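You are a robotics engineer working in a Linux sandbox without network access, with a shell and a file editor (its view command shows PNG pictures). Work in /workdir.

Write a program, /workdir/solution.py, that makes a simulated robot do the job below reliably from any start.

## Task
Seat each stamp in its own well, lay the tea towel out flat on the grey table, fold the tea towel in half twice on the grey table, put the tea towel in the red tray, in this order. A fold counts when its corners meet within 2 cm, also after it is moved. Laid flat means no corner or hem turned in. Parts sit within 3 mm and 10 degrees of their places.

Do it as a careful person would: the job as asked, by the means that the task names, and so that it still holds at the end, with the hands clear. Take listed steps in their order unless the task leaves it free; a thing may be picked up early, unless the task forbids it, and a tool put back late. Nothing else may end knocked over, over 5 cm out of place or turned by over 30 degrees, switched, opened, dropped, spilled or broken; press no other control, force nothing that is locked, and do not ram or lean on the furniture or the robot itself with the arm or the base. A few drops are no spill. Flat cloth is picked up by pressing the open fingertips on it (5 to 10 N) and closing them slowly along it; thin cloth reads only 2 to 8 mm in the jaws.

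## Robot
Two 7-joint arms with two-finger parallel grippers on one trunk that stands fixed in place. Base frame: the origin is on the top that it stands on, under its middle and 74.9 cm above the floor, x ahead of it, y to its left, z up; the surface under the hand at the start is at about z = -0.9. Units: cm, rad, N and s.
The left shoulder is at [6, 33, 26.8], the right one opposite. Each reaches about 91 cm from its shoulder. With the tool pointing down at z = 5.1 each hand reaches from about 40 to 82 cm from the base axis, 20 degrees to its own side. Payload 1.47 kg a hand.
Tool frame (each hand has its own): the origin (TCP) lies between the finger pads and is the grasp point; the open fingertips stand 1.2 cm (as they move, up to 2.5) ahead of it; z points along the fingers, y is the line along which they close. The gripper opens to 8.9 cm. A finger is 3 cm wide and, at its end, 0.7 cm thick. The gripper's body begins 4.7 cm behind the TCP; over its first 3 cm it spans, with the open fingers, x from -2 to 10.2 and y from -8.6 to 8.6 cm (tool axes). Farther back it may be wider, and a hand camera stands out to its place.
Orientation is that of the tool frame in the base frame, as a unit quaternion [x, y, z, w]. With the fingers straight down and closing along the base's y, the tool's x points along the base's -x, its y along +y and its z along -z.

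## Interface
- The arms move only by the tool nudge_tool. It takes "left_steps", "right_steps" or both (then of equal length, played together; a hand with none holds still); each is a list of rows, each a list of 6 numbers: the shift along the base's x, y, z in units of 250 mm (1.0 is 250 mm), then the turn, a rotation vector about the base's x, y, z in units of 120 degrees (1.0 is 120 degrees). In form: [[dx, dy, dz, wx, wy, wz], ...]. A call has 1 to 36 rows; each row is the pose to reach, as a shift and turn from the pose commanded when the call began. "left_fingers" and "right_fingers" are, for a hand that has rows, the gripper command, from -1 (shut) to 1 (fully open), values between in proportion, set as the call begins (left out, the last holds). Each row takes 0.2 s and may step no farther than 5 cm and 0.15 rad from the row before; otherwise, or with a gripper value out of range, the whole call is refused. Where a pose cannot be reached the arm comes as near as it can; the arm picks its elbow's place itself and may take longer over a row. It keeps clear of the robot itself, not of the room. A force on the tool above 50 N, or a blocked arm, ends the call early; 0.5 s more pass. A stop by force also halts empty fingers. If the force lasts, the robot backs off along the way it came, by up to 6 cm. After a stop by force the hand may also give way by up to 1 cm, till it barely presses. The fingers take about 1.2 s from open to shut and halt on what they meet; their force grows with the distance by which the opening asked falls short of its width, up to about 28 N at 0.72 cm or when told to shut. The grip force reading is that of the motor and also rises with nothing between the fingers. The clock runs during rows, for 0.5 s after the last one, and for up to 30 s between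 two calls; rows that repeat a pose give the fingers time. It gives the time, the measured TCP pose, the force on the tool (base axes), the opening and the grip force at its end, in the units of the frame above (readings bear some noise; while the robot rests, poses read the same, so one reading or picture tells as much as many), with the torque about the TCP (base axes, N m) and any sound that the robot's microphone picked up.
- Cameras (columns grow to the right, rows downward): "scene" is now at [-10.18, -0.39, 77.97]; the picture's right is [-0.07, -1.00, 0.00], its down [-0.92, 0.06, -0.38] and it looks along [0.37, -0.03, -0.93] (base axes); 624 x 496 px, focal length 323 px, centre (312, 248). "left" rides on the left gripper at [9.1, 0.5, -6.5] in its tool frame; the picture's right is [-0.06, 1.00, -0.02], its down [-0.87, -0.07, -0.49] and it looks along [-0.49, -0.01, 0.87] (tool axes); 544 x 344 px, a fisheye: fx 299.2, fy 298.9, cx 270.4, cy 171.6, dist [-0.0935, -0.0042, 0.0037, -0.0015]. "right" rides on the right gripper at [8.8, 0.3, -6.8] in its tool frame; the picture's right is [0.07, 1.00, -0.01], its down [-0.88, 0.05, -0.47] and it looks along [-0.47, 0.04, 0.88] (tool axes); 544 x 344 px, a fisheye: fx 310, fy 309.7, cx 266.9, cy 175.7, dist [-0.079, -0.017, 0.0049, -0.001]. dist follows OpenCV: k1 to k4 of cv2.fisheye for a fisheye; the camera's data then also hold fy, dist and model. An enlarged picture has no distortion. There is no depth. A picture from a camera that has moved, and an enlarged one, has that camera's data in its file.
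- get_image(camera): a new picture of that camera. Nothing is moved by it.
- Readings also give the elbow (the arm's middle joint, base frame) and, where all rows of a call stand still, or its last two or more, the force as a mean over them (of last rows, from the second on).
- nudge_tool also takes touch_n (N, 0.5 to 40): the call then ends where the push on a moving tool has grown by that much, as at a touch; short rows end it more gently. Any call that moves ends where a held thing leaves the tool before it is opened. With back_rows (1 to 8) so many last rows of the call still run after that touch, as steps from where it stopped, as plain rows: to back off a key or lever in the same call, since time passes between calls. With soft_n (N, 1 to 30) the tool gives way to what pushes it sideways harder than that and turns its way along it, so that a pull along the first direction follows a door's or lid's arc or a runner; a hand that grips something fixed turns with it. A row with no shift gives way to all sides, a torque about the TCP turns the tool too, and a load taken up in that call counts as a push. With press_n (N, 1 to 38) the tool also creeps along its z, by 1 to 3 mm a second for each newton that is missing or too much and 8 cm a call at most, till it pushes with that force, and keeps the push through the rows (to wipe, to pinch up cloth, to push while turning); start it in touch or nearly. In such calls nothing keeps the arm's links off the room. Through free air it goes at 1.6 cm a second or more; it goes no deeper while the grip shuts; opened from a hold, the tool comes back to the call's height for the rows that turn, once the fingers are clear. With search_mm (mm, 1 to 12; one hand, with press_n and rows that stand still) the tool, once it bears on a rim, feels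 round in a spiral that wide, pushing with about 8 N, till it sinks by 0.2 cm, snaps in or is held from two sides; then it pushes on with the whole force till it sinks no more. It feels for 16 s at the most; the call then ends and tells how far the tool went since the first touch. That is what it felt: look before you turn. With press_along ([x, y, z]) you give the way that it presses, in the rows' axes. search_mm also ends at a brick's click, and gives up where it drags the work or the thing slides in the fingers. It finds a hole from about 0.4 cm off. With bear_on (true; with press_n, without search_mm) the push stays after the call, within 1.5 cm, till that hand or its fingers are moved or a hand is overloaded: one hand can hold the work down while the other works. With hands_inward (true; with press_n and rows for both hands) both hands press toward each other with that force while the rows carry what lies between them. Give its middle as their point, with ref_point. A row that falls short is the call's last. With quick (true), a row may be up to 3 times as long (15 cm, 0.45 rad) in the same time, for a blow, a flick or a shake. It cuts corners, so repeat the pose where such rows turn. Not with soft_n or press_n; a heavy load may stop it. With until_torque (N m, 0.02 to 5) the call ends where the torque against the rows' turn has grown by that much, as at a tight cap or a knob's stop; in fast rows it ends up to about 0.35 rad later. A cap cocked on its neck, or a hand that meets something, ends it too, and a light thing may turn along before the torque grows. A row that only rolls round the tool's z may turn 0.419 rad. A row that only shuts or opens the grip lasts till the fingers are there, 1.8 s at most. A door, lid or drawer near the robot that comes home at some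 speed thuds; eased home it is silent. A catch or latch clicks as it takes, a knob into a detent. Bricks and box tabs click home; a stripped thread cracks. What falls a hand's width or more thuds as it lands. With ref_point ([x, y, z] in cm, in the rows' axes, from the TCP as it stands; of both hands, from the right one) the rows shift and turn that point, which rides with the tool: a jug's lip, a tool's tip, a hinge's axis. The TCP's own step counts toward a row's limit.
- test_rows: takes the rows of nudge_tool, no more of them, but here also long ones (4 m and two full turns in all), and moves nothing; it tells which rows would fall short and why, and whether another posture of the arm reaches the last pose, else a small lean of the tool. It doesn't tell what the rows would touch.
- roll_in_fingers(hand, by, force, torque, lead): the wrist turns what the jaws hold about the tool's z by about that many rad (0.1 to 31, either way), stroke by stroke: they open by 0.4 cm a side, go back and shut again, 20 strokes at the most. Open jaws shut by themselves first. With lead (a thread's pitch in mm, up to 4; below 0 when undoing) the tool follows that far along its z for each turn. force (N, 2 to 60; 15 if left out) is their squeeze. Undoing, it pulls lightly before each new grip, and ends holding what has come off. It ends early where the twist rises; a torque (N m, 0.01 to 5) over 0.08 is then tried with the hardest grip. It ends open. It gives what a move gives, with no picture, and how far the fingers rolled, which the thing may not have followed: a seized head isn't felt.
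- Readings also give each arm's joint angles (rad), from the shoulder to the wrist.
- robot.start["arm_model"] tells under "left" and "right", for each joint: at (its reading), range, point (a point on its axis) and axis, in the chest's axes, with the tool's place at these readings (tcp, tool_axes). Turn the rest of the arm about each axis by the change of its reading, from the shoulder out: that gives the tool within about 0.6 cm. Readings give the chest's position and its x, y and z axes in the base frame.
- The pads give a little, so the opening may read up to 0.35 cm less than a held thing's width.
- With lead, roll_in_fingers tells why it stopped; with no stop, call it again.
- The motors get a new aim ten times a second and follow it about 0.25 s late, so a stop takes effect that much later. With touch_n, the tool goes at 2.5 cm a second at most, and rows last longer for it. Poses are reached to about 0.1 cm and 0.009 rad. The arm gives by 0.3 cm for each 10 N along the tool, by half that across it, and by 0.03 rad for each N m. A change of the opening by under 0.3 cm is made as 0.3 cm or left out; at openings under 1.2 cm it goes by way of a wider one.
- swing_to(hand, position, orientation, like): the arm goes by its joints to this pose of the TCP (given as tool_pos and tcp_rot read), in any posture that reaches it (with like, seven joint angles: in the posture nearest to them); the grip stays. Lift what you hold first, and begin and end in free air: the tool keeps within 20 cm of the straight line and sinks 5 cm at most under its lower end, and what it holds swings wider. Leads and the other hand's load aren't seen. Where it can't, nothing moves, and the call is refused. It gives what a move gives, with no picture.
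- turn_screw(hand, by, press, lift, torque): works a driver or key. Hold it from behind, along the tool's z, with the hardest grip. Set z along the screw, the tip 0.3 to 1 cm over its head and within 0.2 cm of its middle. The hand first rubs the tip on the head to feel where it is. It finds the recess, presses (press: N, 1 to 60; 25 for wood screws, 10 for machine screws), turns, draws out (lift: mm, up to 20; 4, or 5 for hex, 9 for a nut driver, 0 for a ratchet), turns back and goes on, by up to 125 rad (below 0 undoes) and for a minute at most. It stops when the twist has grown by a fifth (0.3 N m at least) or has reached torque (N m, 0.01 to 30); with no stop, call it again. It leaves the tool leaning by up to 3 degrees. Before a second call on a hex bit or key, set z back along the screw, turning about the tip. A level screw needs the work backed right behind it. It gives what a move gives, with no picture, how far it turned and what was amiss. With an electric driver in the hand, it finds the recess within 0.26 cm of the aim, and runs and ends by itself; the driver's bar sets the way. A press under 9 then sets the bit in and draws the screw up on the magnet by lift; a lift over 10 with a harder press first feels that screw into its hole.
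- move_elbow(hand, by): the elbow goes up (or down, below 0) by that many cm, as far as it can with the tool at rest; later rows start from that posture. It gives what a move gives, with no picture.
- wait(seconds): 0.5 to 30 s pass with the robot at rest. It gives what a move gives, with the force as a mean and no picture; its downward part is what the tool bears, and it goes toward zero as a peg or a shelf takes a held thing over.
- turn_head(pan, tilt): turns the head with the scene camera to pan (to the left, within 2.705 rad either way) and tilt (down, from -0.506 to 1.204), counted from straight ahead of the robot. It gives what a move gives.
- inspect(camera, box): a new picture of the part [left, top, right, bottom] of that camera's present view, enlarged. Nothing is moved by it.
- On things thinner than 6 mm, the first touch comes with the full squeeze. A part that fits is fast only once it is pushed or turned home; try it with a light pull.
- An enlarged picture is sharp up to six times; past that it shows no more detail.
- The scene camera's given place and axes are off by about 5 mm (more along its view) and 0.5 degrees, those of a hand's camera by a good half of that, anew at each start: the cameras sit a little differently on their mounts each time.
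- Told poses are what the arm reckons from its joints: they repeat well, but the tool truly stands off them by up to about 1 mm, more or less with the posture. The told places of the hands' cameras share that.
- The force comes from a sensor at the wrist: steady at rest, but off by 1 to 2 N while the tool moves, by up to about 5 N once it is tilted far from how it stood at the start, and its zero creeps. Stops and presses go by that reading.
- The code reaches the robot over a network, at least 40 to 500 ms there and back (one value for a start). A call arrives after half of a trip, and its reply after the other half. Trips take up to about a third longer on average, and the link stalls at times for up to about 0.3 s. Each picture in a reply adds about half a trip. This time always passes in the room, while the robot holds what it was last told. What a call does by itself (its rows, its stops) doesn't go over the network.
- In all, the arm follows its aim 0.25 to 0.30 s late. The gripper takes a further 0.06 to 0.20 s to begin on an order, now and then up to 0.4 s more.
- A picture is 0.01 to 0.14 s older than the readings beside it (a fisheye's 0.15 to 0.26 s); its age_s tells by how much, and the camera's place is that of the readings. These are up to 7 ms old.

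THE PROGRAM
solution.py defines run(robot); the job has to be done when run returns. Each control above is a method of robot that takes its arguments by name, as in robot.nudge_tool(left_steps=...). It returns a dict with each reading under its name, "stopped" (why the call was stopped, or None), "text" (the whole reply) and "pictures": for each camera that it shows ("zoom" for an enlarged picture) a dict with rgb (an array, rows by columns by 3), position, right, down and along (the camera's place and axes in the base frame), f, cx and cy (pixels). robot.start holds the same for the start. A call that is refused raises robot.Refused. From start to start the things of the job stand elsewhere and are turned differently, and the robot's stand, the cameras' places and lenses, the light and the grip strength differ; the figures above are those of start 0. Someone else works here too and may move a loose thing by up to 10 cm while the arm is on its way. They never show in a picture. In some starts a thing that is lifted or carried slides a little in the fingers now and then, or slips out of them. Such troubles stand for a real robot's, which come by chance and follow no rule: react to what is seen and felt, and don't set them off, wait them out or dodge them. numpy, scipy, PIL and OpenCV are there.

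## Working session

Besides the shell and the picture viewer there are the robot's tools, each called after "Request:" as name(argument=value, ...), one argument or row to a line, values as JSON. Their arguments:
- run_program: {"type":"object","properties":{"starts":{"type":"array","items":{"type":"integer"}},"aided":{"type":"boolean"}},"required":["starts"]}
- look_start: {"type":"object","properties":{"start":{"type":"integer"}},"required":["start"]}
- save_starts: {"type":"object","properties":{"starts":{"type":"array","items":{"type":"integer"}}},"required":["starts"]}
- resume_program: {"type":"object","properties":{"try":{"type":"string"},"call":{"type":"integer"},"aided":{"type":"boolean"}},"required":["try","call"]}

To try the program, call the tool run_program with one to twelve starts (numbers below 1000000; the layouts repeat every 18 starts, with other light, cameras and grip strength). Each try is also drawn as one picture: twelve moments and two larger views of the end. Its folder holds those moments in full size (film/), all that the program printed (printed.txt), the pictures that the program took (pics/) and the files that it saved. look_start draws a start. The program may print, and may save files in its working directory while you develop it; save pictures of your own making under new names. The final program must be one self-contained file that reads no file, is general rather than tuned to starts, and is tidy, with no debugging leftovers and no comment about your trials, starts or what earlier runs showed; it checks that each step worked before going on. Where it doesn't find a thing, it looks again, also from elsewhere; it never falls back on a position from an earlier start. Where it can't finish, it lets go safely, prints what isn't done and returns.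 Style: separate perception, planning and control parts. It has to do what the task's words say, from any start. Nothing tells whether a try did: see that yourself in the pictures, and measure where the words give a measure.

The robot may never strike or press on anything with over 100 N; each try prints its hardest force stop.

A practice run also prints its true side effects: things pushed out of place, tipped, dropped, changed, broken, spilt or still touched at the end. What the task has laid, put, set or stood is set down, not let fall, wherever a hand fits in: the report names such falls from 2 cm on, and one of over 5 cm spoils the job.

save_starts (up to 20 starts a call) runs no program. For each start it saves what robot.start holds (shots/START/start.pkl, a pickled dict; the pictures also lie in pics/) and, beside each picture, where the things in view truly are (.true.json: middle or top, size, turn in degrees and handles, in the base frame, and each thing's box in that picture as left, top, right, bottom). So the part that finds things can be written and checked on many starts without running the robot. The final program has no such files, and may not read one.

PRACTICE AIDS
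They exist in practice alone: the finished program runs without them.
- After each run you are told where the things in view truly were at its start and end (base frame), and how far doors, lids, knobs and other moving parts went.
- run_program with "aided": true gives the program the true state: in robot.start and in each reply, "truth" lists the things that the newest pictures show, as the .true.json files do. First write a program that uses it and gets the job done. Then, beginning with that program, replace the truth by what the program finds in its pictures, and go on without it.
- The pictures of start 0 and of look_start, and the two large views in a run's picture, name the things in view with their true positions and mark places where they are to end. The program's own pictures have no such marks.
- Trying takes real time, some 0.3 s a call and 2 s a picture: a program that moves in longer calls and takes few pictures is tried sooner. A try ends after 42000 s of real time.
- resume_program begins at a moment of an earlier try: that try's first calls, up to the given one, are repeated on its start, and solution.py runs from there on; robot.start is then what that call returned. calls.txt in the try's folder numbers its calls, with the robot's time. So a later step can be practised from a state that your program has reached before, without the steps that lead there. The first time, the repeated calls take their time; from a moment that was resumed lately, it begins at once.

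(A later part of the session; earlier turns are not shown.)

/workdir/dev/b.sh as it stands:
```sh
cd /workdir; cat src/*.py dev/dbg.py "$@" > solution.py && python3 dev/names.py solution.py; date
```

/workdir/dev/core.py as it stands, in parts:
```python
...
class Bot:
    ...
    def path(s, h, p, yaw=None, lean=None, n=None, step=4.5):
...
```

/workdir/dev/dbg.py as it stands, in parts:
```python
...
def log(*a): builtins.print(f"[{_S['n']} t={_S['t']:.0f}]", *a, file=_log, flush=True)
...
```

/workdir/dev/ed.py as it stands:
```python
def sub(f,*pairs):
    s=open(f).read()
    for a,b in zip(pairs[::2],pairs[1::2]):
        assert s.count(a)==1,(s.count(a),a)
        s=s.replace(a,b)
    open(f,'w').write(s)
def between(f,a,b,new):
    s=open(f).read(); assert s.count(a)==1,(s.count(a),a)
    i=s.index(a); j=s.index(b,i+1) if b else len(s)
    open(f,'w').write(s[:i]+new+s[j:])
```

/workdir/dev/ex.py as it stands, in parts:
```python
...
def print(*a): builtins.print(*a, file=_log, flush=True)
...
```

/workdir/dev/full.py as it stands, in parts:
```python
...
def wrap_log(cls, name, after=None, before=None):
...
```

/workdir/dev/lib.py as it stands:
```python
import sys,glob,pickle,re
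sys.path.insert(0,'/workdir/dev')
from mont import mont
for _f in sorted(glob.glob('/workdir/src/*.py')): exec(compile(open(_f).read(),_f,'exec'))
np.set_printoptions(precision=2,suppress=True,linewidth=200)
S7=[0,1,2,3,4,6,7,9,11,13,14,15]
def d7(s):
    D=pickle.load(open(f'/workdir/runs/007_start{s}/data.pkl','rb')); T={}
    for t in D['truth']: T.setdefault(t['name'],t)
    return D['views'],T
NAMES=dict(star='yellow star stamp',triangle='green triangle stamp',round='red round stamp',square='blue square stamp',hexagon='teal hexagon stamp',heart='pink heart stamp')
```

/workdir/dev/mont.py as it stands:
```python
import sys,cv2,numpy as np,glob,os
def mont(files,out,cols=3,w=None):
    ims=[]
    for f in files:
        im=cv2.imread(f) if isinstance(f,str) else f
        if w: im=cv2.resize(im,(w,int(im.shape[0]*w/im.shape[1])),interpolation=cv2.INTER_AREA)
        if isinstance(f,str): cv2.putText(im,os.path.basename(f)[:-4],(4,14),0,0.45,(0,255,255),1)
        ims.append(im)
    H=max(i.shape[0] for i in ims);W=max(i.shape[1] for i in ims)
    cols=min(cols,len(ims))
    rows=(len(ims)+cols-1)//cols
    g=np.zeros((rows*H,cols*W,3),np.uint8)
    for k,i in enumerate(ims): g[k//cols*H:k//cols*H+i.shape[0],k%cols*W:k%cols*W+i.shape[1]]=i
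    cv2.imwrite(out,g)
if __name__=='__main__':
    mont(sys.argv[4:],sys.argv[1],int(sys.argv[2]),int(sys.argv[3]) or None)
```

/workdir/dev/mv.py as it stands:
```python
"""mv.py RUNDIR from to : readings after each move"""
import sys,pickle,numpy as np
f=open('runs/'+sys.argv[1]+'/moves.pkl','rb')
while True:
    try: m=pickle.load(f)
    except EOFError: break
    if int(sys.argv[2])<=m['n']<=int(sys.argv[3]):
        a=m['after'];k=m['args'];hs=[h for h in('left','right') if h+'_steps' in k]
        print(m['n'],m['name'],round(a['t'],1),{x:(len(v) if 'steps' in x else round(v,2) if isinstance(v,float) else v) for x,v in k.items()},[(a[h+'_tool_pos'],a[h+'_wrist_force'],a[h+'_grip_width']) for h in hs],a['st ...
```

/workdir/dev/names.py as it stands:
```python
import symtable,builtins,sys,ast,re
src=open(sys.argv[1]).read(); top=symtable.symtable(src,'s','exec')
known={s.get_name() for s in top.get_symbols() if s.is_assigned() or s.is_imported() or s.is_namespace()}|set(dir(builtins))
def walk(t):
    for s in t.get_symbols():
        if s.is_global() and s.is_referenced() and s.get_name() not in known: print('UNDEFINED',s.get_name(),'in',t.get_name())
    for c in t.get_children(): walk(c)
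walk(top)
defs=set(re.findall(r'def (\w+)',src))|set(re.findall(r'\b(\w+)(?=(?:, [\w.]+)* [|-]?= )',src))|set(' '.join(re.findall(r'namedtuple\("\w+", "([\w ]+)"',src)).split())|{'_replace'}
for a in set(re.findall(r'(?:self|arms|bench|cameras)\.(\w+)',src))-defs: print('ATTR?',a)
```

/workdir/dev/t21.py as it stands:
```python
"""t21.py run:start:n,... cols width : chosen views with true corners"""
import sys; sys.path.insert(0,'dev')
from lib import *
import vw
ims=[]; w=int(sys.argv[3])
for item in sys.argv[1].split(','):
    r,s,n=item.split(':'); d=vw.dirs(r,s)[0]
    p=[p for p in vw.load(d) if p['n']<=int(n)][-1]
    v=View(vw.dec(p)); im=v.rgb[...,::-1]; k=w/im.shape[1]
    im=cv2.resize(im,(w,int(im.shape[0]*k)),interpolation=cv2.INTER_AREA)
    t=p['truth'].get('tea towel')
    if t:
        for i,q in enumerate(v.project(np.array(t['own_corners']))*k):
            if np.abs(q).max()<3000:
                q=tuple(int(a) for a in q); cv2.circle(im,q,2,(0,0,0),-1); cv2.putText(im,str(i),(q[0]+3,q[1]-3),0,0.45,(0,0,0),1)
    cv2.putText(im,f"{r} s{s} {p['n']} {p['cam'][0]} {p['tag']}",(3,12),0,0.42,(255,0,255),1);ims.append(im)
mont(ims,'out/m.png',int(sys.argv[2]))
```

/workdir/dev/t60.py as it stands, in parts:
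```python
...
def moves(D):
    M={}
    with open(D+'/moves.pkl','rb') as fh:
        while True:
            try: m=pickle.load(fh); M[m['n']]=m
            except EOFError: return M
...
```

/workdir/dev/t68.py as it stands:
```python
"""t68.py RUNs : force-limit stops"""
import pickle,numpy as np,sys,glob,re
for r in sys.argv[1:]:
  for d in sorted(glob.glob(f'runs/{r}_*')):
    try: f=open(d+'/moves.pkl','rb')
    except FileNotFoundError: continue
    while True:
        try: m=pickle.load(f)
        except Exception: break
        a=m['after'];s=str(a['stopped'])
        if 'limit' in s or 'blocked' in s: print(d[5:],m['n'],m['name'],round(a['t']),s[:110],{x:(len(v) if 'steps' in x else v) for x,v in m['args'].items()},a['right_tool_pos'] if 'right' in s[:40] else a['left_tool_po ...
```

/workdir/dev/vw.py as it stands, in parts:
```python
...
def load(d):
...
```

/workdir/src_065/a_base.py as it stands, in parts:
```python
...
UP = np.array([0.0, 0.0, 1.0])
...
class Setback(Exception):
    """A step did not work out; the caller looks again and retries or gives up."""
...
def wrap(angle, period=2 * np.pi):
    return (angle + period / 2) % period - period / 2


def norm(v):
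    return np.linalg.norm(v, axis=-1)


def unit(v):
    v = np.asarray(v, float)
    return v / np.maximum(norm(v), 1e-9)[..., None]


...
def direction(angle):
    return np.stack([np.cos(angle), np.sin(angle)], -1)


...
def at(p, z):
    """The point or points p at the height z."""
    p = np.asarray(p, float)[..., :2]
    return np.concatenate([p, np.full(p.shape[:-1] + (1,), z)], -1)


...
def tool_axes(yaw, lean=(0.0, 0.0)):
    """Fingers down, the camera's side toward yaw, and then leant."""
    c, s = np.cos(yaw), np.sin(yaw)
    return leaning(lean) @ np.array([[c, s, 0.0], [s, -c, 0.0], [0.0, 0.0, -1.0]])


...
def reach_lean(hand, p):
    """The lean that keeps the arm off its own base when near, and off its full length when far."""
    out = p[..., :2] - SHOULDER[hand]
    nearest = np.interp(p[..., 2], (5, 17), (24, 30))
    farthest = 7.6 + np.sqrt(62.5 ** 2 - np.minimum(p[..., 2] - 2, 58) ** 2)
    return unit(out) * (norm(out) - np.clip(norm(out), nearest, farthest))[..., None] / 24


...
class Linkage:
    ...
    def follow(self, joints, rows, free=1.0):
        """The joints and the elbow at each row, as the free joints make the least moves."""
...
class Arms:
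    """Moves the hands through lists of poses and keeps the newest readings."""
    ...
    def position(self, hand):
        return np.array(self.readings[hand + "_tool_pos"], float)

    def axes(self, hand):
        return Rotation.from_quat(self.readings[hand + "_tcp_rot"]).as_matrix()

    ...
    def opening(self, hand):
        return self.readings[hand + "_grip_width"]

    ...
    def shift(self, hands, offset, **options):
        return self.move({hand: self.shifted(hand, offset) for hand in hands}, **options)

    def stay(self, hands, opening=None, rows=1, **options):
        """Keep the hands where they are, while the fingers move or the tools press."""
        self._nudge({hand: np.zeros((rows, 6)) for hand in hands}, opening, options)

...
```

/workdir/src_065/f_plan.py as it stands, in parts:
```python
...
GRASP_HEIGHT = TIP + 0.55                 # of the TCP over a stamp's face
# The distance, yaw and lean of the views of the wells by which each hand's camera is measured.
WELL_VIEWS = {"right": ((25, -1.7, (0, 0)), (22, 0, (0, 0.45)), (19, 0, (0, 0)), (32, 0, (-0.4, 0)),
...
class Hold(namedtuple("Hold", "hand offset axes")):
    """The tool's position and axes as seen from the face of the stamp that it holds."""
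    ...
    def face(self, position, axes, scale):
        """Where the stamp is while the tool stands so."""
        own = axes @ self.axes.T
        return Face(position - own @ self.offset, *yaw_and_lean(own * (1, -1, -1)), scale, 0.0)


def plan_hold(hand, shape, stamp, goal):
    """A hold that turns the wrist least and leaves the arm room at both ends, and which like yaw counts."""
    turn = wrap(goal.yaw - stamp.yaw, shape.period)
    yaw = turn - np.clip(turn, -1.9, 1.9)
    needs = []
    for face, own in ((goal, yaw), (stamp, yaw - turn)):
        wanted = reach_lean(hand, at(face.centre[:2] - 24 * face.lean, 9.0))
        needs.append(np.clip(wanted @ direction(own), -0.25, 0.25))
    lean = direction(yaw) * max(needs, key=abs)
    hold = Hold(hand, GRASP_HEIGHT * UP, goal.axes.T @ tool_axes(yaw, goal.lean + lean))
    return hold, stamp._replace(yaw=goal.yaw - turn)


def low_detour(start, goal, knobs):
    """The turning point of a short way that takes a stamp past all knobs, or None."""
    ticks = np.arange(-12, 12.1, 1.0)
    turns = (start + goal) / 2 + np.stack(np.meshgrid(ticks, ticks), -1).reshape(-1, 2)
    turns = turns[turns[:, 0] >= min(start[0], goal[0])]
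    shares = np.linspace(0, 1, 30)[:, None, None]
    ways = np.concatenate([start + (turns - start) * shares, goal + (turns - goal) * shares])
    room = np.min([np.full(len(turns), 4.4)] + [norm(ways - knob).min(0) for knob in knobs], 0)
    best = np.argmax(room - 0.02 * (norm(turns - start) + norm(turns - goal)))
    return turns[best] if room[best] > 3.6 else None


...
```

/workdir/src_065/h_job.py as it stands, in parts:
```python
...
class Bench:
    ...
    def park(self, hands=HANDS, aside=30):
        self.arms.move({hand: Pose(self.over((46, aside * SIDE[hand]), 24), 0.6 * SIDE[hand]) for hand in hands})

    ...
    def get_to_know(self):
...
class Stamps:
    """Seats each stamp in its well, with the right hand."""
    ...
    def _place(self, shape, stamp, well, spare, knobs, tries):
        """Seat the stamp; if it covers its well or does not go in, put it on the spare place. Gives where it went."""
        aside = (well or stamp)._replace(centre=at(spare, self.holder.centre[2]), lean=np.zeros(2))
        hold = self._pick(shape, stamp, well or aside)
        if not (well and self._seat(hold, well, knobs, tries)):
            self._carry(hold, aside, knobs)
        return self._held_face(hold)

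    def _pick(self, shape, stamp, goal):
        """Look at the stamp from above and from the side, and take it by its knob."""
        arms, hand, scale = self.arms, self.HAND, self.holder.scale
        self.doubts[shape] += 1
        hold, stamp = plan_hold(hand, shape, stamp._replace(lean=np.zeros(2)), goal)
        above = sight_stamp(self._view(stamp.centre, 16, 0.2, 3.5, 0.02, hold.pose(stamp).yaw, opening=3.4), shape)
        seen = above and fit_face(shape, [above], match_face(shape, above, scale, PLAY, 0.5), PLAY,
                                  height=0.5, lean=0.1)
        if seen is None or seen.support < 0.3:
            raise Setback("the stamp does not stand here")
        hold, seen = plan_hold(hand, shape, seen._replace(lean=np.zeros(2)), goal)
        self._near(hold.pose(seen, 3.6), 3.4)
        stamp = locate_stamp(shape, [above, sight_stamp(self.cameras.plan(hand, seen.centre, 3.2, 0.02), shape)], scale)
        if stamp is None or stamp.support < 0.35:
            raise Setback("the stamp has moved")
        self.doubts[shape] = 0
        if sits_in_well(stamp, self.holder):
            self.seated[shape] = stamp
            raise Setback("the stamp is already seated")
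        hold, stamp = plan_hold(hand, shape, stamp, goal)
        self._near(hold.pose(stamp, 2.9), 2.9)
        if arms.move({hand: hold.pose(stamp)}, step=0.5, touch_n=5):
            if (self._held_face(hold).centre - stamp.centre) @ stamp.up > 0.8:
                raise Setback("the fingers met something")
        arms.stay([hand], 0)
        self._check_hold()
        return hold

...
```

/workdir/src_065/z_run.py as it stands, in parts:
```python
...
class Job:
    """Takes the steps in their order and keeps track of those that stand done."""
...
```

```bash
cd /workdir; cat dev/t65.py; sed -n 150,330p src/c_stamps.py
```

```text
"""t65.py RUN starts : fits of the close looks in _pick"""
import sys; sys.path.insert(0,'dev')
from lib import *
import vw
from fake import moves
for d in vw.dirs(sys.argv[1],sys.argv[2]):
    t,bo,z,errors,greys=pickle.load(open(d+'/state.pkl','rb')); V=vw.load(d); out=[]
    P=[p for p in V if '_pick' in p['stack']]
    scale=None
    W=[p for p in V if '_inspect_holder' in p['stack']][0]; v=View(vw.dec(W)).corrected(errors['right'])
    def mid(v,z):
        h,w=v.rgb.shape[:2]; ray=np.r_[(np.array([w/2,h/2])-v.centre)/v.focal,1]@v.axes
        return v.slide(v.position+ray,z)
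    scale=np.median([w.scale for w in find_wells(Plan(v,mid(v,z+2.1),11,0.04,greys['right'],False)).values()])
    for a,b in zip(P,P[1:]):
        if b['n']!=a['n']+3: continue
        va,vb=(View(vw.dec(p)).corrected(errors['right']) for p in (a,b))
        r=a['readings']; c=np.array(r['right_tool_pos'])+Rotation.from_quat(r['right_tcp_rot']).as_matrix()@(CAMERA+16*np.array([-np.sin(.2),0,np.cos(.2)]))
        pa=Plan(va,c,3.5,0.02,greys['right'],False); k=colour_classes(pa)[75:-75,75:-75]; shape=SHAPES[np.argmax([(k==i).sum() for i in range(6)])]
        above=sight_stamp(pa,shape)
        seen=fit_face(shape,[above],match_face(shape,above,scale,PLAY,0.5),PLAY,height=0.5,lean=0.1)
        side=sight_stamp(Plan(vb,seen.centre,3.2,0.02,greys['right'],False),shape); f=locate_stamp(shape,[above,side],scale)
        out.append(f"{a['n']} {shape.name[:3]} {seen.support:.2f} "+(f"{f.support:.2f} l{norm(f.lean):.2f} z{f.centre[2]-z:.1f}" if f else '-'))
    print(d[5:],round(scale,2),' | '.join(out),flush=True)
    """The towel's print has the stamps' colours, but cream around it."""
    cream = plan.opened(allowed & plan.seen & (plan.yellow > 0.05) & (plan.yellow < 0.22)
                        & (np.abs(plan.red) < 0.08), 0.25)
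    cloth = plan.opened(ndi.binary_fill_holes(plan.closed(cream, 3.0)), 1.5)
    return allowed & ~plan.grown(cloth, 1.5)


def clear_of_stamps(plan, allowed, stamps):
    return np.all([allowed] + [norm(plan.xy - plan.view.slide(face.centre, plan.z)[:2]) > 2.5
                               for face in stamps.values()], 0)


def find_stamps(plan, allowed, scale, known):
    """The known stamps, and those of the others that stand upright in a wide view."""
    classes, likely = colour_classes(plan), allowed & (plan.blurred(bare_wood(plan), 1.0) > 0.03)
    stamps = dict(known)
    for shape in (shape for shape in SHAPES if shape not in known):
        strength = plan.opened(classes == SHAPES.index(shape), 0.15) * unlike_wood(plan, shape) ** 2
        strength = (plan.blurred(strength, 1.1) - plan.blurred(strength, 2.5)) * clear_of_stamps(plan, likely, stamps)
        for _ in range(6):
            if strength.max() < 0.0015 or shape in stamps:
                break
            place = plan.xy[np.unravel_index(strength.argmax(), strength.shape)]
            strength[norm(plan.xy - place) < 3] = 0
            sighting = sight_stamp(Plan(plan.view, at(place, plan.z), 3.5, 0.04, plan.grey, False), shape)
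            if sighting:
                face = fit_face(shape, [sighting], match_face(shape, sighting, scale, PLAY, 0.8), PLAY,
                                lean=0.1, scale=0.03)
                if face.support > 0.28 and np.mean(face.misses(shape, sighting, PLAY) > 0.4) < 0.3:
                    stamps[shape] = face
    return stamps


def find_toppled(plan, allowed):
    """On grey ground a stamp on its side shows as a wooden T. Gives the end of its knob, or None."""
    ticks = np.arange(-int(3.8 / plan.cell), int(3.8 / plan.cell) + 1) * plan.cell
    around = np.stack(np.meshgrid(ticks, ticks, indexing="ij"), -1)
    wood, yaws, scores = np.float32(allowed & bare_wood(plan)), np.arange(0, 2 * np.pi, 0.13), []
    for yaw in yaws:
        along, across = np.moveaxis(turned(around, -yaw), -1, 0)
        inside = (along > -2.7) & (along < 0.6) & (np.abs(across) < np.where(along < -1.4, 1.7, 0.8))
        scores.append(cv2.filter2D(wood, -1, (inside - 0.5) * (norm(around) < 3.8)) * plan.cell ** 2)
    i, *cell = np.unravel_index(np.argmax(scores), np.shape(scores))
    best = Toppled(np.max(scores), plan.xy[tuple(cell)] + 0.7 * direction(yaws[i]), yaws[i])
    return best if best.score > 1.7 else None


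def find_rubber(plans, stamps):
    """The foot of a stamp that lies toppled on wood, or None.

    It shows by its red rubber, of which a camera sees more the farther behind the stamp it is.
    """
    areas, middles = [], []
    for plan in plans:
        red = clear_of_stamps(plan, clear_of_towel(plan, plan.seen), stamps) & (plan.red > 0.42)
        cells = plan.xy[largest(plan.opened(red, 0.08))]
        areas.append(len(cells) * plan.cell ** 2)
        middles.append(cells.sum(0) / max(len(cells), 1))
    if sum(areas) < 1.5:
        return None
    rubber, weights = np.average(middles, 0, np.square(areas)), np.sqrt(np.add(areas, 0.2))
    slopes = np.array([(at(rubber, plan.z) - plan.view.position) / (plan.view.position[2] - plan.z) for plan in plans])
    yaw = heading(np.linalg.lstsq(slopes * weights[:, None], areas * weights, rcond=None)[0])
    return Toppled(sum(areas), rubber + 0.4 * direction(yaw), yaw)


def unlike_wood(plan, shape):
    return (np.dstack([plan.yellow, plan.red]) - WOOD) @ unit(shape.colour - WOOD)


def sight_stamp(plan, shape):
    """The outline of what is seen of the stamp's coloured face, or None."""
    rough = plan.opened(colour_classes(plan) == SHAPES.index(shape), 0.08)
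    if plan.area(rough) < 0.6:
        return None
    purity, colours = unlike_wood(plan, shape), plan.blurred(np.dstack([plan.yellow, plan.red]), 0.015)
    own = np.median(colours[rough & (purity >= np.sort(purity[rough])[-int(1.5 / plan.cell ** 2):][0])], 0)
    backdrop = np.percentile(colours[plan.seen], 65, axis=0)
    mask = plan.seen & ((colours - backdrop) @ unit(own - backdrop) > 0.4 * norm(own - backdrop))
    mask &= np.any([norm(colours - gloss * own) < (0.09 + 0.11 * norm(own)) * gloss ** 2
                    for gloss in (1.0, 0.85, 0.72)], 0)
    parts = plan.parts(plan.opened(plan.closed(mask, 0.03), 0.05), 0.25)
    if not parts:
        return None
    return Sighting(plan.view.position, at(np.vstack([plan.outline(part, 0.05) for part in parts]), plan.z))


def locate_stamp(shape, sightings, scale):
    """The stamp's face, with its height and lean, from two or more sightings that agree; else None."""
    if len(sightings) < 2 or None in sightings:
        return None
    guesses = [match_face(shape, sighting, scale, PLAY, 0.6) for sighting in sightings]
    levels = [fit_face(shape, sightings, guess, PLAY, height=0.5, scale=0.01) for guess in guesses]
    level = max(levels, key=lambda fit: fit.support)
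    starts = [level] + [level._replace(lean=0.2 * direction(way * np.pi / 2)) for way in range(4)]
    leant = [fit_face(shape, sightings, start, PLAY, height=0.5, lean=0.3, scale=0.01) for start in starts]
    face = max(leant, key=lambda fit: fit.support)
    if norm(face.lean) < 0.1 or face.support < 1.12 * level.support:
        face = level
    agreeing = sum(np.mean(np.abs(face.misses(shape, sighting, PLAY)) < 0.05) > 0.25 for sighting in sightings)
    return face if agreeing > 1 else None


def over_holder(face, holder):
    return (np.abs((face.centre - holder.centre) @ holder.axes[:, :2]) < (HOLDER_SIZE / 2 - 0.7) * holder.scale).all()


def sits_in_well(face, holder):
    """Within the holder's outline a stamp can be level and this low only in a well."""
    height = (face.centre - holder.centre) @ holder.up / holder.scale
    return over_holder(face, holder) and abs(height - BASE_HEIGHT + WELL_DEPTH + 0.1) < 0.35 and norm(face.lean) < 0.15


def calibrate(sightings, known):
    """From wells seen in several views of one camera: its error on its mount, and where the wells are if not known."""
    shapes = list(known) or [shape for shape in SHAPES if sum(shape in wells for _, wells in sightings) > 1]
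    marks = [(view, shapes.index(shape), view.project(well.centre))
             for view, wells in sightings for shape, well in wells.items() if shape in shapes]

    def residuals(v):
        places = v[6:].reshape(-1, 3)
        misses = [(view.corrected(v[:6]).project(places[i]) - pixel) / view.focal / 0.0015 for view, i, pixel in marks]
        strays = [(place - sure) / 0.03 for place, sure in zip(places, known.values())]
        return np.r_[np.ravel(misses), np.ravel(strays), v[:3] / 0.25, v[3:6] / 0.005]

    start = list(known.values()) or [np.mean([wells[shape].centre for _, wells in sightings if shape in wells], 0)
                                     for shape in shapes]
    fit = least_squares(residuals, np.r_[np.zeros(6), np.ravel(start)])
    return fit.x[:6], dict(zip(shapes, fit.x[6:].reshape(-1, 3))), np.sqrt(np.mean(fit.fun ** 2))


def holder_face(places, sightings, error):
    """The holder's top, through the mouths of its wells."""
    points = np.array(list(places.values()))
    spread = points - points.mean(0)
    slope = np.linalg.solve(spread[:, :2].T @ spread[:, :2] + np.eye(2), spread[:, :2].T @ spread[:, 2])
    scales = [well.scale * (view.corrected(error).position - places[shape])[2] / (view.position - well.centre)[2]
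              for view, wells in sightings for shape, well in wells.items() if shape in places]
    return Face(points.mean(0), 0.0, slope, np.median(scales), 1.0)
```

```bash
cd /workdir; sed -i 's/l{norm(f.lean):.2f} z/l{f.lean.round(2)} y{f.yaw:.2f} z/' dev/t65.py; python3 dev/t65.py 065 126 | tr '|' '\n'; python3 - <<'E'
import pickle,numpy as np
from scipy.spatial.transform import Rotation
f=open('runs/065_start126/moves.pkl','rb')
while True:
    try: m=pickle.load(f)
    except EOFError: break
    a=m['after']
    if m['n'] in (61,89,92,125,158,321): print(m['n'],a['right_tool_pos'],Rotation.from_quat(a['right_tcp_rot']).as_matrix()[:,2].round(2),a['right_joint angles'],a['right_elbow'])
import sys; sys.path.insert(0,'dev')
import vw
V=vw.load('runs/065_start126')
print([(p['n'],p['stack'][-2] if isinstance(p['stack'],list) else '') for p in V if '_rescue' in p['stack'] or '_pick' in p['stack']])
E
```

```text
065_start126 0.94 54 tri 0.67 0.65 l[ 0. -0.] y1.93 z1.3 
 91 tri 0.61 0.59 l[ 0.4  -0.09] y0.89 z2.9 
 124 tri 0.61 0.59 l[ 0.39 -0.09] y0.90 z3.0 
 157 tri 0.61 0.59 l[ 0.4  -0.09] y0.89 z3.0 
 190 sta 0.68 0.68 l[-0.  0.] y0.95 z1.9 
 229 rou 0.95 0.86 l[ 0. -0.] y0.04 z1.9 
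 320 tri 0.61 0.59 l[ 0.4  -0.09] y0.90 z3.0 
 357 squ 0.92 0.85 l[ 0. -0.] y0.62 z1.9 
 401 hea 0.89 0.83 l[-0.  0.] y2.23 z1.9 
 448 hex 0.91 0.85 l[-0.05 -0.21] y0.27 z1.5 
 495 tri 0.61 0.60 l[ 0.39 -0.1 ] y0.90 z3.0 
 567 tri 0.61 0.60 l[ 0.39 -0.1 ] y0.90 z2.9 
 751 tri 0.61 0.58 l[ 0.4  -0.08] y0.89 z2.9 
 784 tri 0.61 0.60 l[ 0.39 -0.09] y0.89 z2.8 
 817 tri 0.61 0.60 l[ 0.39 -0.1 ] y0.90 z2.9 
 890 tri 0.62 0.60 l[ 0.38 -0.1 ] y0.87 z2.9 
 921 tri 0.62 0.60 l[ 0.39 -0.1 ] y0.88 z3.0 
 952 tri 0.62 0.61 l[ 0.37 -0.1 ] y0.88 z2.8 
 983 tri 0.62 0.60 l[ 0.38 -0.1 ] y0.88 z2.9
61 [31.04, -35.51, 6.86] [-0.04  0.   -1.  ] [-0.321, -0.435, 0.271, 2.962, 0.185, 0.646, -0.227] [-0.91, -29.21, 55.51]
89 [27.36, -34.49, 11.2] [-0.24  0.02 -0.97] [0.258, -0.56, -0.346, 2.85, -0.192, 1.079, 0.101] [-4.61, -37.61, 54.2]
92 [31.04, -35.12, 7.96] [-0.04  0.   -1.  ] [0.216, -0.497, -0.361, 2.953, -0.265, 0.712, 0.126] [-3.0, -36.89, 54.93]
125 [31.06, -35.15, 8.04] [-0.04 -0.   -1.  ] [0.222, -0.497, -0.363, 2.946, -0.267, 0.719, 0.115] [-2.99, -36.89, 54.92]
158 [31.08, -35.18, 7.98] [-0.03 -0.01 -1.  ] [0.211, -0.496, -0.353, 2.951, -0.267, 0.71, 0.12] [-3.01, -36.79, 54.89]
321 [31.07, -35.15, 7.94] [-0.04 -0.   -1.  ] [0.007, -0.473, -0.11, 2.957, -0.084, 0.691, -0.035] [-2.7, -33.59, 55.32]
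[(54, '_view'), (57, '_pick'), (91, '_view'), (94, '_pick'), (124, '_view'), (127, '_pick'), (157, '_view'), (160, '_pick'), (190, '_view'), (193, '_pick'), (229, '_view'), (232, '_pick'), (280, '_view'), (320, '_view'), (323, '_pick'), (357, '_view'), (360, '_pick'), (401, '_view'), (404, '_pick'), (448, '_view'), (451, '_pick'), (495, '_view'), (498, '_pick'), (532, '_view'), (567, '_view'), (570, '_pick'), (606, '_view'), (646, '_view'), (650, '_view'), (653, '_view'), (656, '_view'), (659, '_view'), (662, '_view'), (665, '_view'), (713, '_view'), (751, '_view'), (754, '_pick'), (784, '_view'), (787, '_pick'), (817, '_view'), (820, '_pick'), (850, '_view'), (854, '_pick'), (890, '_view'), (893, '_pick'), (921, '_view'), (924, '_pick'), (952, '_view'), (955, '_pick'), (983, '_view'), (986, '_pick')]
```

```bash
cd /workdir; python3 dev/t21.py 065:126:280,532,606,646,713,94 3 420 >/dev/null 2>&1; python3 dev/mv.py 065_start126 666 676 | cut -c1-170; python3 dev/mv.py 065_start126 281 287 | cut -c1-170
```

```text
666 nudge_tool 893.8 {'right_steps': 16, 'right_fingers': -0.15} [([38.78, -31.92, 14.77], [-0.1, -0.1, 0.2], 3.74)] 
667 nudge_tool 896.5 {'right_steps': 10, 'right_fingers': -0.15} [([42.99, -30.65, 9.09], [0.5, -0.4, 0.2], 3.74)] 
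668 nudge_tool 900.2 {'right_steps': 20, 'touch_n': 3} [([43.08, -30.65, 3.74], [0.3, -0.6, 0.9], 3.74)] stopped in row 16 (right hand): the force on the tool changed by 
669 nudge_tool 901.0 {'right_steps': 1} [([43.04, -30.66, 4.07], [0.2, -0.2, 0.1], 3.74)] 
670 nudge_tool 902.3 {'right_steps': 1, 'right_fingers': -1.0} [([43.17, -30.66, 4.4], [-0.5, -0.8, 7.0], 1.44)] 
671 nudge_tool 904.9 {'right_steps': 10} [([47.87, -36.63, 7.85], [0.4, -0.2, 0.4], 1.44)] 
672 nudge_tool 908.2 {'right_steps': 24, 'touch_n': 3} [([47.87, -36.61, 4.48], [-0.4, 0.0, 1.0], 1.37)] stopped in row 13 (right hand): the force on the tool changed by 
673 nudge_tool 909.4 {'right_steps': 1, 'right_fingers': -0.4} [([47.87, -36.61, 4.46], [0.3, -0.2, 0.1], 2.63)] 
674 nudge_tool 910.6 {'right_steps': 3} [([47.82, -36.61, 8.52], [0.1, -0.1, 0.3], 2.63)] 
675 nudge_tool 912.3 {'right_steps': 5, 'right_fingers': 1.0} [([50.09, -39.59, 28.17], [0.4, -0.1, 0.0], 8.89)] 
676 wait 913.3 {'seconds': 0.5} [] 
281 nudge_tool 379.7 {'right_steps': 3, 'right_fingers': -0.15} [([44.9, -36.17, 9.21], [0.3, -0.5, -0.2], 3.85)] 
282 nudge_tool 384.2 {'right_steps': 20, 'touch_n': 3} [([44.88, -36.14, 2.16], [-0.6, -0.8, 1.2], 3.85)] stopped in row 20 (right hand): the force on the tool changed by
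283 nudge_tool 385.0 {'right_steps': 1} [([44.89, -36.15, 2.26], [0.2, -0.4, -0.2], 3.85)] 
284 nudge_tool 386.6 {'right_steps': 1, 'right_fingers': -1.0} [([44.89, -36.15, 2.25], [0.2, -0.4, -0.3], 1.44)] 
285 nudge_tool 389.7 {'right_steps': 28} [([47.83, -41.52, 9.14], [0.7, -0.5, 0.1], 0.0)] stopped in row 13 (right hand): the held thing left the tool; the commanded pose
286 nudge_tool 390.8 {'right_steps': 1, 'right_fingers': -0.71} [([47.8, -41.5, 9.09], [0.3, -0.4, -0.1], 1.3)] 
287 nudge_tool 392.0 {'right_steps': 3} [([47.78, -41.51, 13.16], [0.2, -0.5, -0.1], 1.3)] 
```

View /workdir/out/m.png

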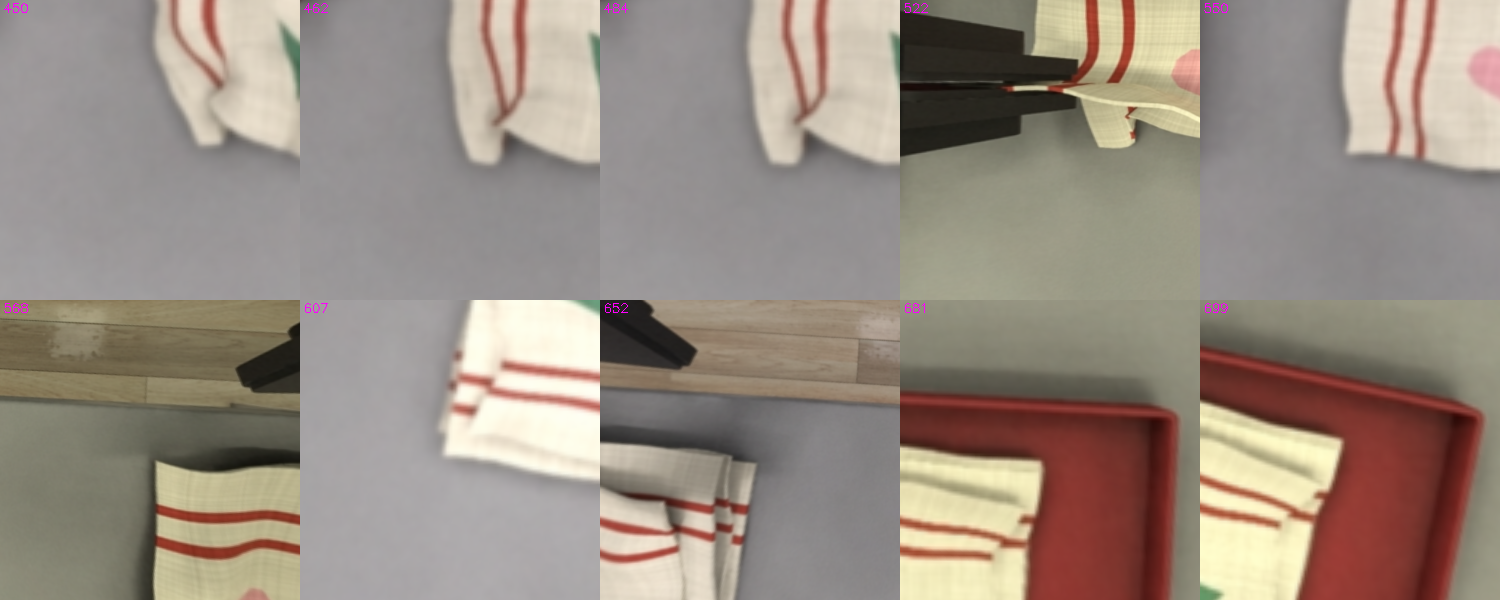

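```bash
cd /workdir; cat dev/t21.py | head -20; python3 dev/t21.py 065:126:280,532,606,646,713,94 3 420 2>&1 | tail -n 3; ls -la out/*.png | sort -k6,8 | tail -n 3
```

```text
"""t21.py run:start:n,... cols width : chosen views with true corners"""
import sys; sys.path.insert(0,'dev')
from lib import *
import vw
ims=[]; w=int(sys.argv[3])
for item in sys.argv[1].split(','):
    r,s,n=item.split(':'); d=vw.dirs(r,s)[0]
    p=[p for p in vw.load(d) if p['n']<=int(n)][-1]
    v=View(vw.dec(p)); im=v.rgb[...,::-1]; k=w/im.shape[1]
    im=cv2.resize(im,(w,int(im.shape[0]*k)),interpolation=cv2.INTER_AREA)
    t=p['truth'].get('tea towel')
    if t:
        for i,q in enumerate(v.project(np.array(t['own_corners']))*k):
            if np.abs(q).max()<3000:
                q=tuple(int(a) for a in q); cv2.circle(im,q,2,(0,0,0),-1); cv2.putText(im,str(i),(q[0]+3,q[1]-3),0,0.45,(0,0,0),1)
    cv2.putText(im,f"{r} s{s} {p['n']} {p['cam'][0]} {p['tag']}",(3,12),0,0.42,(255,0,255),1);ims.append(im)
mont(ims,'out/m.png',int(sys.argv[2]))
    r,s,n=item.split(':'); d=vw.dirs(r,s)[0]
    ^^^^^
ValueError: not enough values to unpack (expected 3, got 1)
-rw-r--r-- 1 agent agent 2925763 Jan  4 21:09 out/scenes_a.png
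-rw-r--r-- 1 agent agent 2053587 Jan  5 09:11 out/m1.png
-rw-r--r-- 1 agent agent  757404 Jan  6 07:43 out/m.png
```

```bash
cd /workdir; python3 dev/t21.py 065:126:280,065:126:532,065:126:606,065:126:646,065:126:713,065:126:94 3 400 2>&1 | tail -n 3
```

```text
(no output)
```

View /workdir/out/m.png

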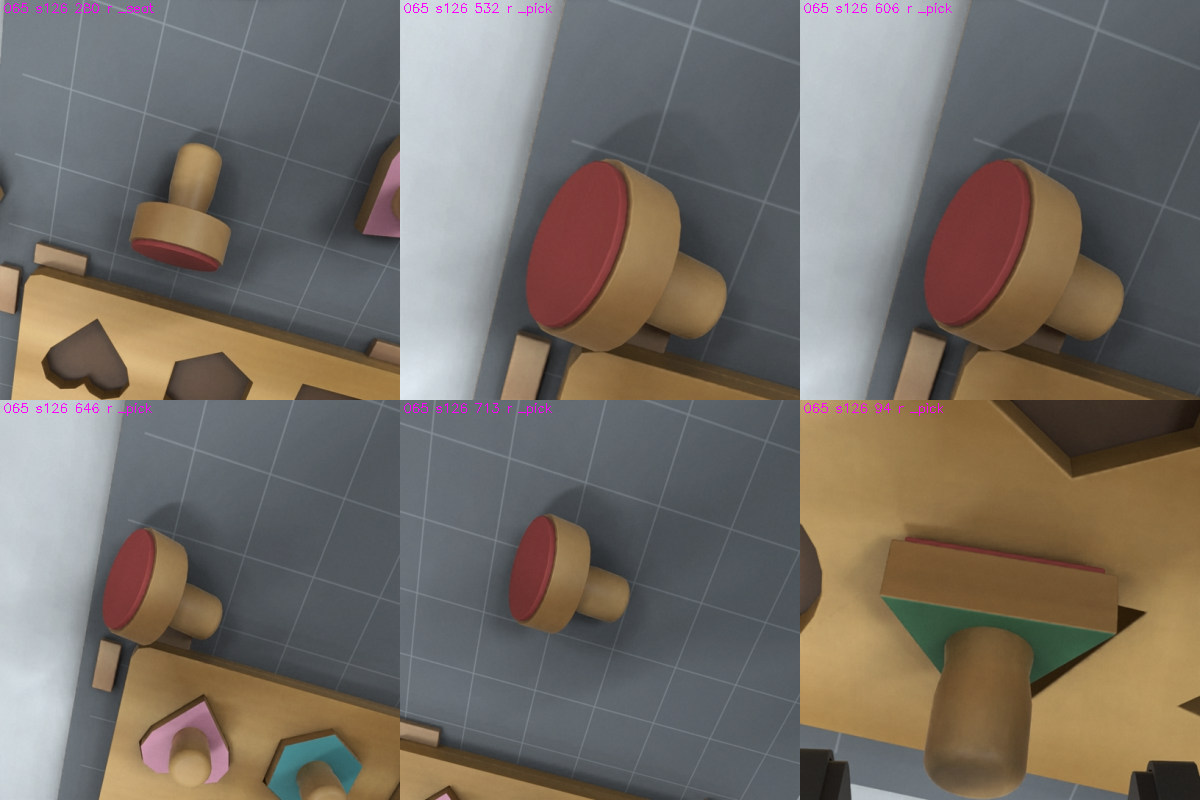

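```bash
cd /workdir; python3 - <<'E'
import sys; sys.path.insert(0,'dev')
from ed import sub,between
between('src/f_plan.py','def plan_hold(','def low_detour(','''def plan_hold(hand, shape, stamp, goal, spin):
    """A hold that leaves the arm room at both ends, with the hand's yaw at the goal near spin.

    Also gives the stamp as it is taken: with the like yaw that counts, leaning only as far as the arm can follow.
    """
    def wanted(face, lean=0.0):
        return reach_lean(hand, at(face.centre[:2] - 30 * face.lean - 24 * lean, 9.0))

    turn = wrap(goal.yaw - stamp.yaw, shape.period)
    yaw = turn + np.clip(spin - turn, -1.9, 1.9)
    tilt = np.clip(max(wanted(goal) @ direction(yaw), wanted(stamp) @ direction(yaw - turn), key=abs), -0.25, 0.25)
    rest = wanted(stamp, tilt * direction(yaw - turn))
    rest = unit(rest) * max(0.0, norm(rest) - 0.12)
    hold = Hold(hand, GRASP_HEIGHT * UP, goal.axes.T @ tool_axes(yaw, goal.lean + tilt * direction(yaw)))
    return hold, stamp._replace(centre=stamp.centre + at(1.3 * rest, 0), yaw=goal.yaw - turn, lean=stamp.lean + rest)


''')
sub('src/f_plan.py','''# The distance, yaw and lean of the views''','''SPINS = (0.0, 0.0, 0.7, -0.7, 1.4)        # the hand's yaw over a well, from one try to the next
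# The distance, yaw and lean of the views''')
sub('src/h_job.py','hold = self._pick(shape, stamp, well or aside)','hold = self._pick(shape, stamp, well or aside, SPINS[(tries - 1) % len(SPINS)])',
'def _pick(self, shape, stamp, goal):','def _pick(self, shape, stamp, goal, spin):',
'stamp._replace(lean=np.zeros(2)), goal)','stamp._replace(lean=np.zeros(2)), goal, spin)',
'seen._replace(lean=np.zeros(2)), goal)','seen._replace(lean=np.zeros(2)), goal, spin)',
'plan_hold(hand, shape, stamp, goal)','plan_hold(hand, shape, stamp, goal, spin)')
E
python3 dev/lint.py; cat dev/e28.py dev/st.py dev/e27.py
```

```text
unused ['_', '__init__']
undefined {'trouble', 'refusal'}
long 0 lines 2281
# stamps only
def run(robot):
    try:
        job = Job(robot); b, S = job.bench, job.stamps
        for nm in ("_stand_up", "_lift_off"):
            wrap_log(Stamps, nm, lambda s, r, *a: log("DONE", s.arms.opening("right")), lambda s, t, spare, nm=nm: log(nm.upper(), round(float(t.score), 1), t.place, round(float(wrap(t.yaw)), 2)))
        b.arms.shift(["right"], 10 * UP)
        b.get_to_know(); S.run(); b.park(); log("END")
    except Exception as e: log("END", repr(e), traceback.format_exc()[-700:])
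"""st.py RUNDIR|- FIRST -> dev/state.py"""
import sys
open('dev/state.py','w').write(f"STATE = {open(sys.argv[1]+'/state.pkl','rb').read() if sys.argv[1]!='-' else None!r}\nFIRST = {sys.argv[2]}\n")
# stamps only; one stamp is laid or let fall on its side on the holder on purpose
def run(robot):
    try:
        job = Job(robot); b, S = job.bench, job.stamps
        k = int(np.asarray(robot.start["pictures"]["scene"]["rgb"], np.int64).sum() % 1009); rng = np.random.default_rng(k)
        victim = SHAPES[max(0, k % 8 - 2)]; final_yaw = rng.uniform(-3, 3); after = rng.integers(0, 6)
        log("VICTIM", victim.name, round(final_yaw, 1), after)
        aw, place0, state = awkwardness, Stamps._place, []
        globals()["awkwardness"] = lambda shape, *a: (30 if len(S.seated) < after else -30) if shape is victim and not state else aw(shape, *a)
        def place(self, shape, stamp, well, spare, knobs, tries):
            if shape is not victim or state: return place0(self, shape, stamp, well, spare, knobs, tries)
            state.append(1); arms, over, hand = self.arms, b.over, "right"
            self._pick(shape, stamp, stamp._replace(lean=np.zeros(2)))
            arms.move({hand: [arms.shifted(hand, 5 * UP), Pose(over(spare, 10), np.pi / 2), Pose(over(spare - (0, 3), 6), np.pi / 2, (0, 1.3))]}, step=2)
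            arms.shift([hand], -3.0 * UP, step=0.3, touch_n=2)
            arms.stay([hand], 4.5, rows=4)
            arms.move({hand: [arms.shifted(hand, 5 * UP), Pose(over(spare, 14), 0.0)]}, step=3)
            plan = self._view(over(spare, 2), 18, 0.15, 6, 0.06, opening=4.5)
            t = find_toppled(plan, self._beside_holder(plan)); log("T0", t is not None)
            if t:
                arms.move({hand: [Pose(over(t.place, h), t.yaw) for h in (13, 7.5)]})
                arms.shift([hand], -5.5 * UP, step=0.4, touch_n=3); arms.shift([hand], 0.1 * UP); arms.stay([hand], 0)
                goal = well.centre[:2] + 0.2 * (self.holder.centre - well.centre)[:2] + rng.uniform(-0.8, 0.8, 2) + rng.uniform(1.2, 2.8) * direction(final_yaw); az = azimuth(hand, goal)
                arms.move({hand: [Pose(over(t.place, 10)), Pose(over(goal, 10), az + np.clip(wrap(final_yaw - az), -2.95, 2.95))]}, step=2)
                arms.shift([hand], -3.5 * UP, step=0.4, touch_n=3); arms.stay([hand], 2.6); arms.shift([hand], 5 * UP)
            raise Toppling()
        class Toppling(Exception): pass
        Stamps._place = place
        def tl(): t = thing(NAMES[victim.name]); return t["centre"], t.get("tilt"), t["yaw"]
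        for nm in ("_stand_up", "_lift_off"):
            wrap_log(Stamps, nm, lambda s, r, *a: (s.arms.call("get_image", camera="scene"), log("DONE", tl(), s.arms.opening("right"))), lambda s, t, spare, nm=nm: log(nm.upper(), round(float(t.score), 1), t.place, round(float(wrap(t.yaw)), 2), tl()))
        b.get_to_know()
        with suppress(Toppling): S.run()
        S.run(); b.park(); log("END")
    except Exception as e: log("END", repr(e), traceback.format_exc()[-700:])
```

```bash
cd /workdir; sh dev/b.sh dev/full.py dev/e28.py; sed -n 62,66p runs/065_start126/calls.txt | cut -c1-120
```

```text
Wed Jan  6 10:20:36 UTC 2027
62 92.8 s nudge_tool
63 94.0 s nudge_tool
64 95.7 s nudge_tool
65 96.8 s wait
66 96.8 s inspect
```

Request:
resume_program(
  try="065_start126",
  call=63,
)

```text
start 126: the program ran to its end; ended at 502 s after 275 calls; force stops 0; side effects: none; picture: runs/066_start126/film.png
truly, at the start (base frame, cm): yellow star stamp middle [43.3, -37.0, 1.5], turned -107.0 degrees; green triangle stamp middle [55.4, -27.8, 0.9], turned 21.0 degrees; red round stamp middle [46.7, -48.6, 1.5], turned -44.0 degrees; blue square stamp middle [51.2, -38.5, 1.5], turned 173.0 degrees; teal hexagon stamp middle [43.4, -27.2, 1.2], turned -131.0 degrees; pink heart stamp middle [43.1, -43.0, 1.5], turned -142.0 degrees; tea towel middle [33.8, -5.0, 1.4], its own corners [[20.1, -6.8, -0.8], [34.8, -9.8, -0.8], [43.3, 0.2, -0.8], [29.3, -6.7, 5.5]], 21% lying open; grey table top [21.6, -2.6, -0.9], turned -93.0 degrees; red tray top [43.3, 22.5, -0.5], turned -76.0 degrees; grey project board middle [39.6, -37.8, -0.4], turned 75.0 degrees; wooden stamp holder middle [33.4, -36.2, 0.4], turned 75.0 degrees; red tray middle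 [43.3, 22.5, 0.6], turned 104.0 degrees
truly, at the end (base frame, cm): yellow star stamp middle [29.6, -40.7, 2.0], turned -140.0 degrees; green triangle stamp middle [31.1, -35.5, 2.0], turned -44.0 degrees; red round stamp middle [32.0, -30.9, 2.0], turned -44.0 degrees; blue square stamp middle [34.3, -41.9, 2.0], turned 165.0 degrees; teal hexagon stamp middle [35.5, -37.0, 2.0], turned -102.0 degrees; pink heart stamp middle [36.9, -32.1, 2.0], turned 76.0 degrees; tea towel middle [33.8, -5.0, 1.4], its own corners [[20.1, -6.8, -0.8], [34.8, -9.8, -0.8], [43.3, 0.2, -0.8], [29.3, -6.7, 5.5]], 21% lying open; grey table top [21.6, -2.6, -0.9], turned -93.0 degrees; red tray top [43.3, 22.5, -0.5], turned -76.0 degrees; red tray middle [43.3, 22.5, 0.6], turned 104.0 degrees; grey project board middle [39.5, -37.7, -0.4], turned 75.0 degrees; wooden stamp holder middle [33.2, -36.4, 0.4], turned 76.0 degrees
```

```bash
cd /workdir; cat > dev/e30.py <<'E'
# stamps only; up to four stamps are let go at a random row of the carry
def run(robot):
    try:
        job = Job(robot); b, S = job.bench, job.stamps
        rng = np.random.default_rng(SEED + int(np.asarray(robot.start["pictures"]["scene"]["rgb"], np.int64).sum() % 100003))
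        left, carry0, nudge0 = [4], Stamps._carry, Arms._nudge
        def nudge(self, steps, opening, options):
            Arms._nudge = nudge0
            s = steps["right"]; k = int(np.ceil(len(s) * rng.uniform(0.45, 1.0)))
            nudge0(self, {"right": s[:k]}, None, {})
            self.stay(["right"], 2.4); self.shift(["right"], 0.3 * UP, opening=2.4)
            log("LETGO", self.position("right"))
            raise Setback("let go")
        def carry(self, *a):
            if left[0] and rng.random() < 0.5:
                left[0] -= 1; Arms._nudge = nudge
            try: return carry0(self, *a)
            finally: Arms._nudge = nudge0
        Stamps._carry = carry
        for nm in ("_stand_up", "_lift_off"):
            wrap_log(Stamps, nm, lambda s, r, *a: log("DONE", s.arms.opening("right")), lambda s, t, spare, nm=nm: log(nm.upper(), round(float(t.score), 1), t.place, round(float(wrap(t.yaw)), 2)))
        b.get_to_know(); S.run(); b.park(); log("END"); print("seated")
    except Exception as e: log("END", repr(e), traceback.format_exc()[-700:]); print(repr(e))
E
echo "SEED = 0" > dev/seed.py; sh dev/b.sh dev/full.py dev/seed.py dev/e30.py
```

```text
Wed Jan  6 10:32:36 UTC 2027
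```

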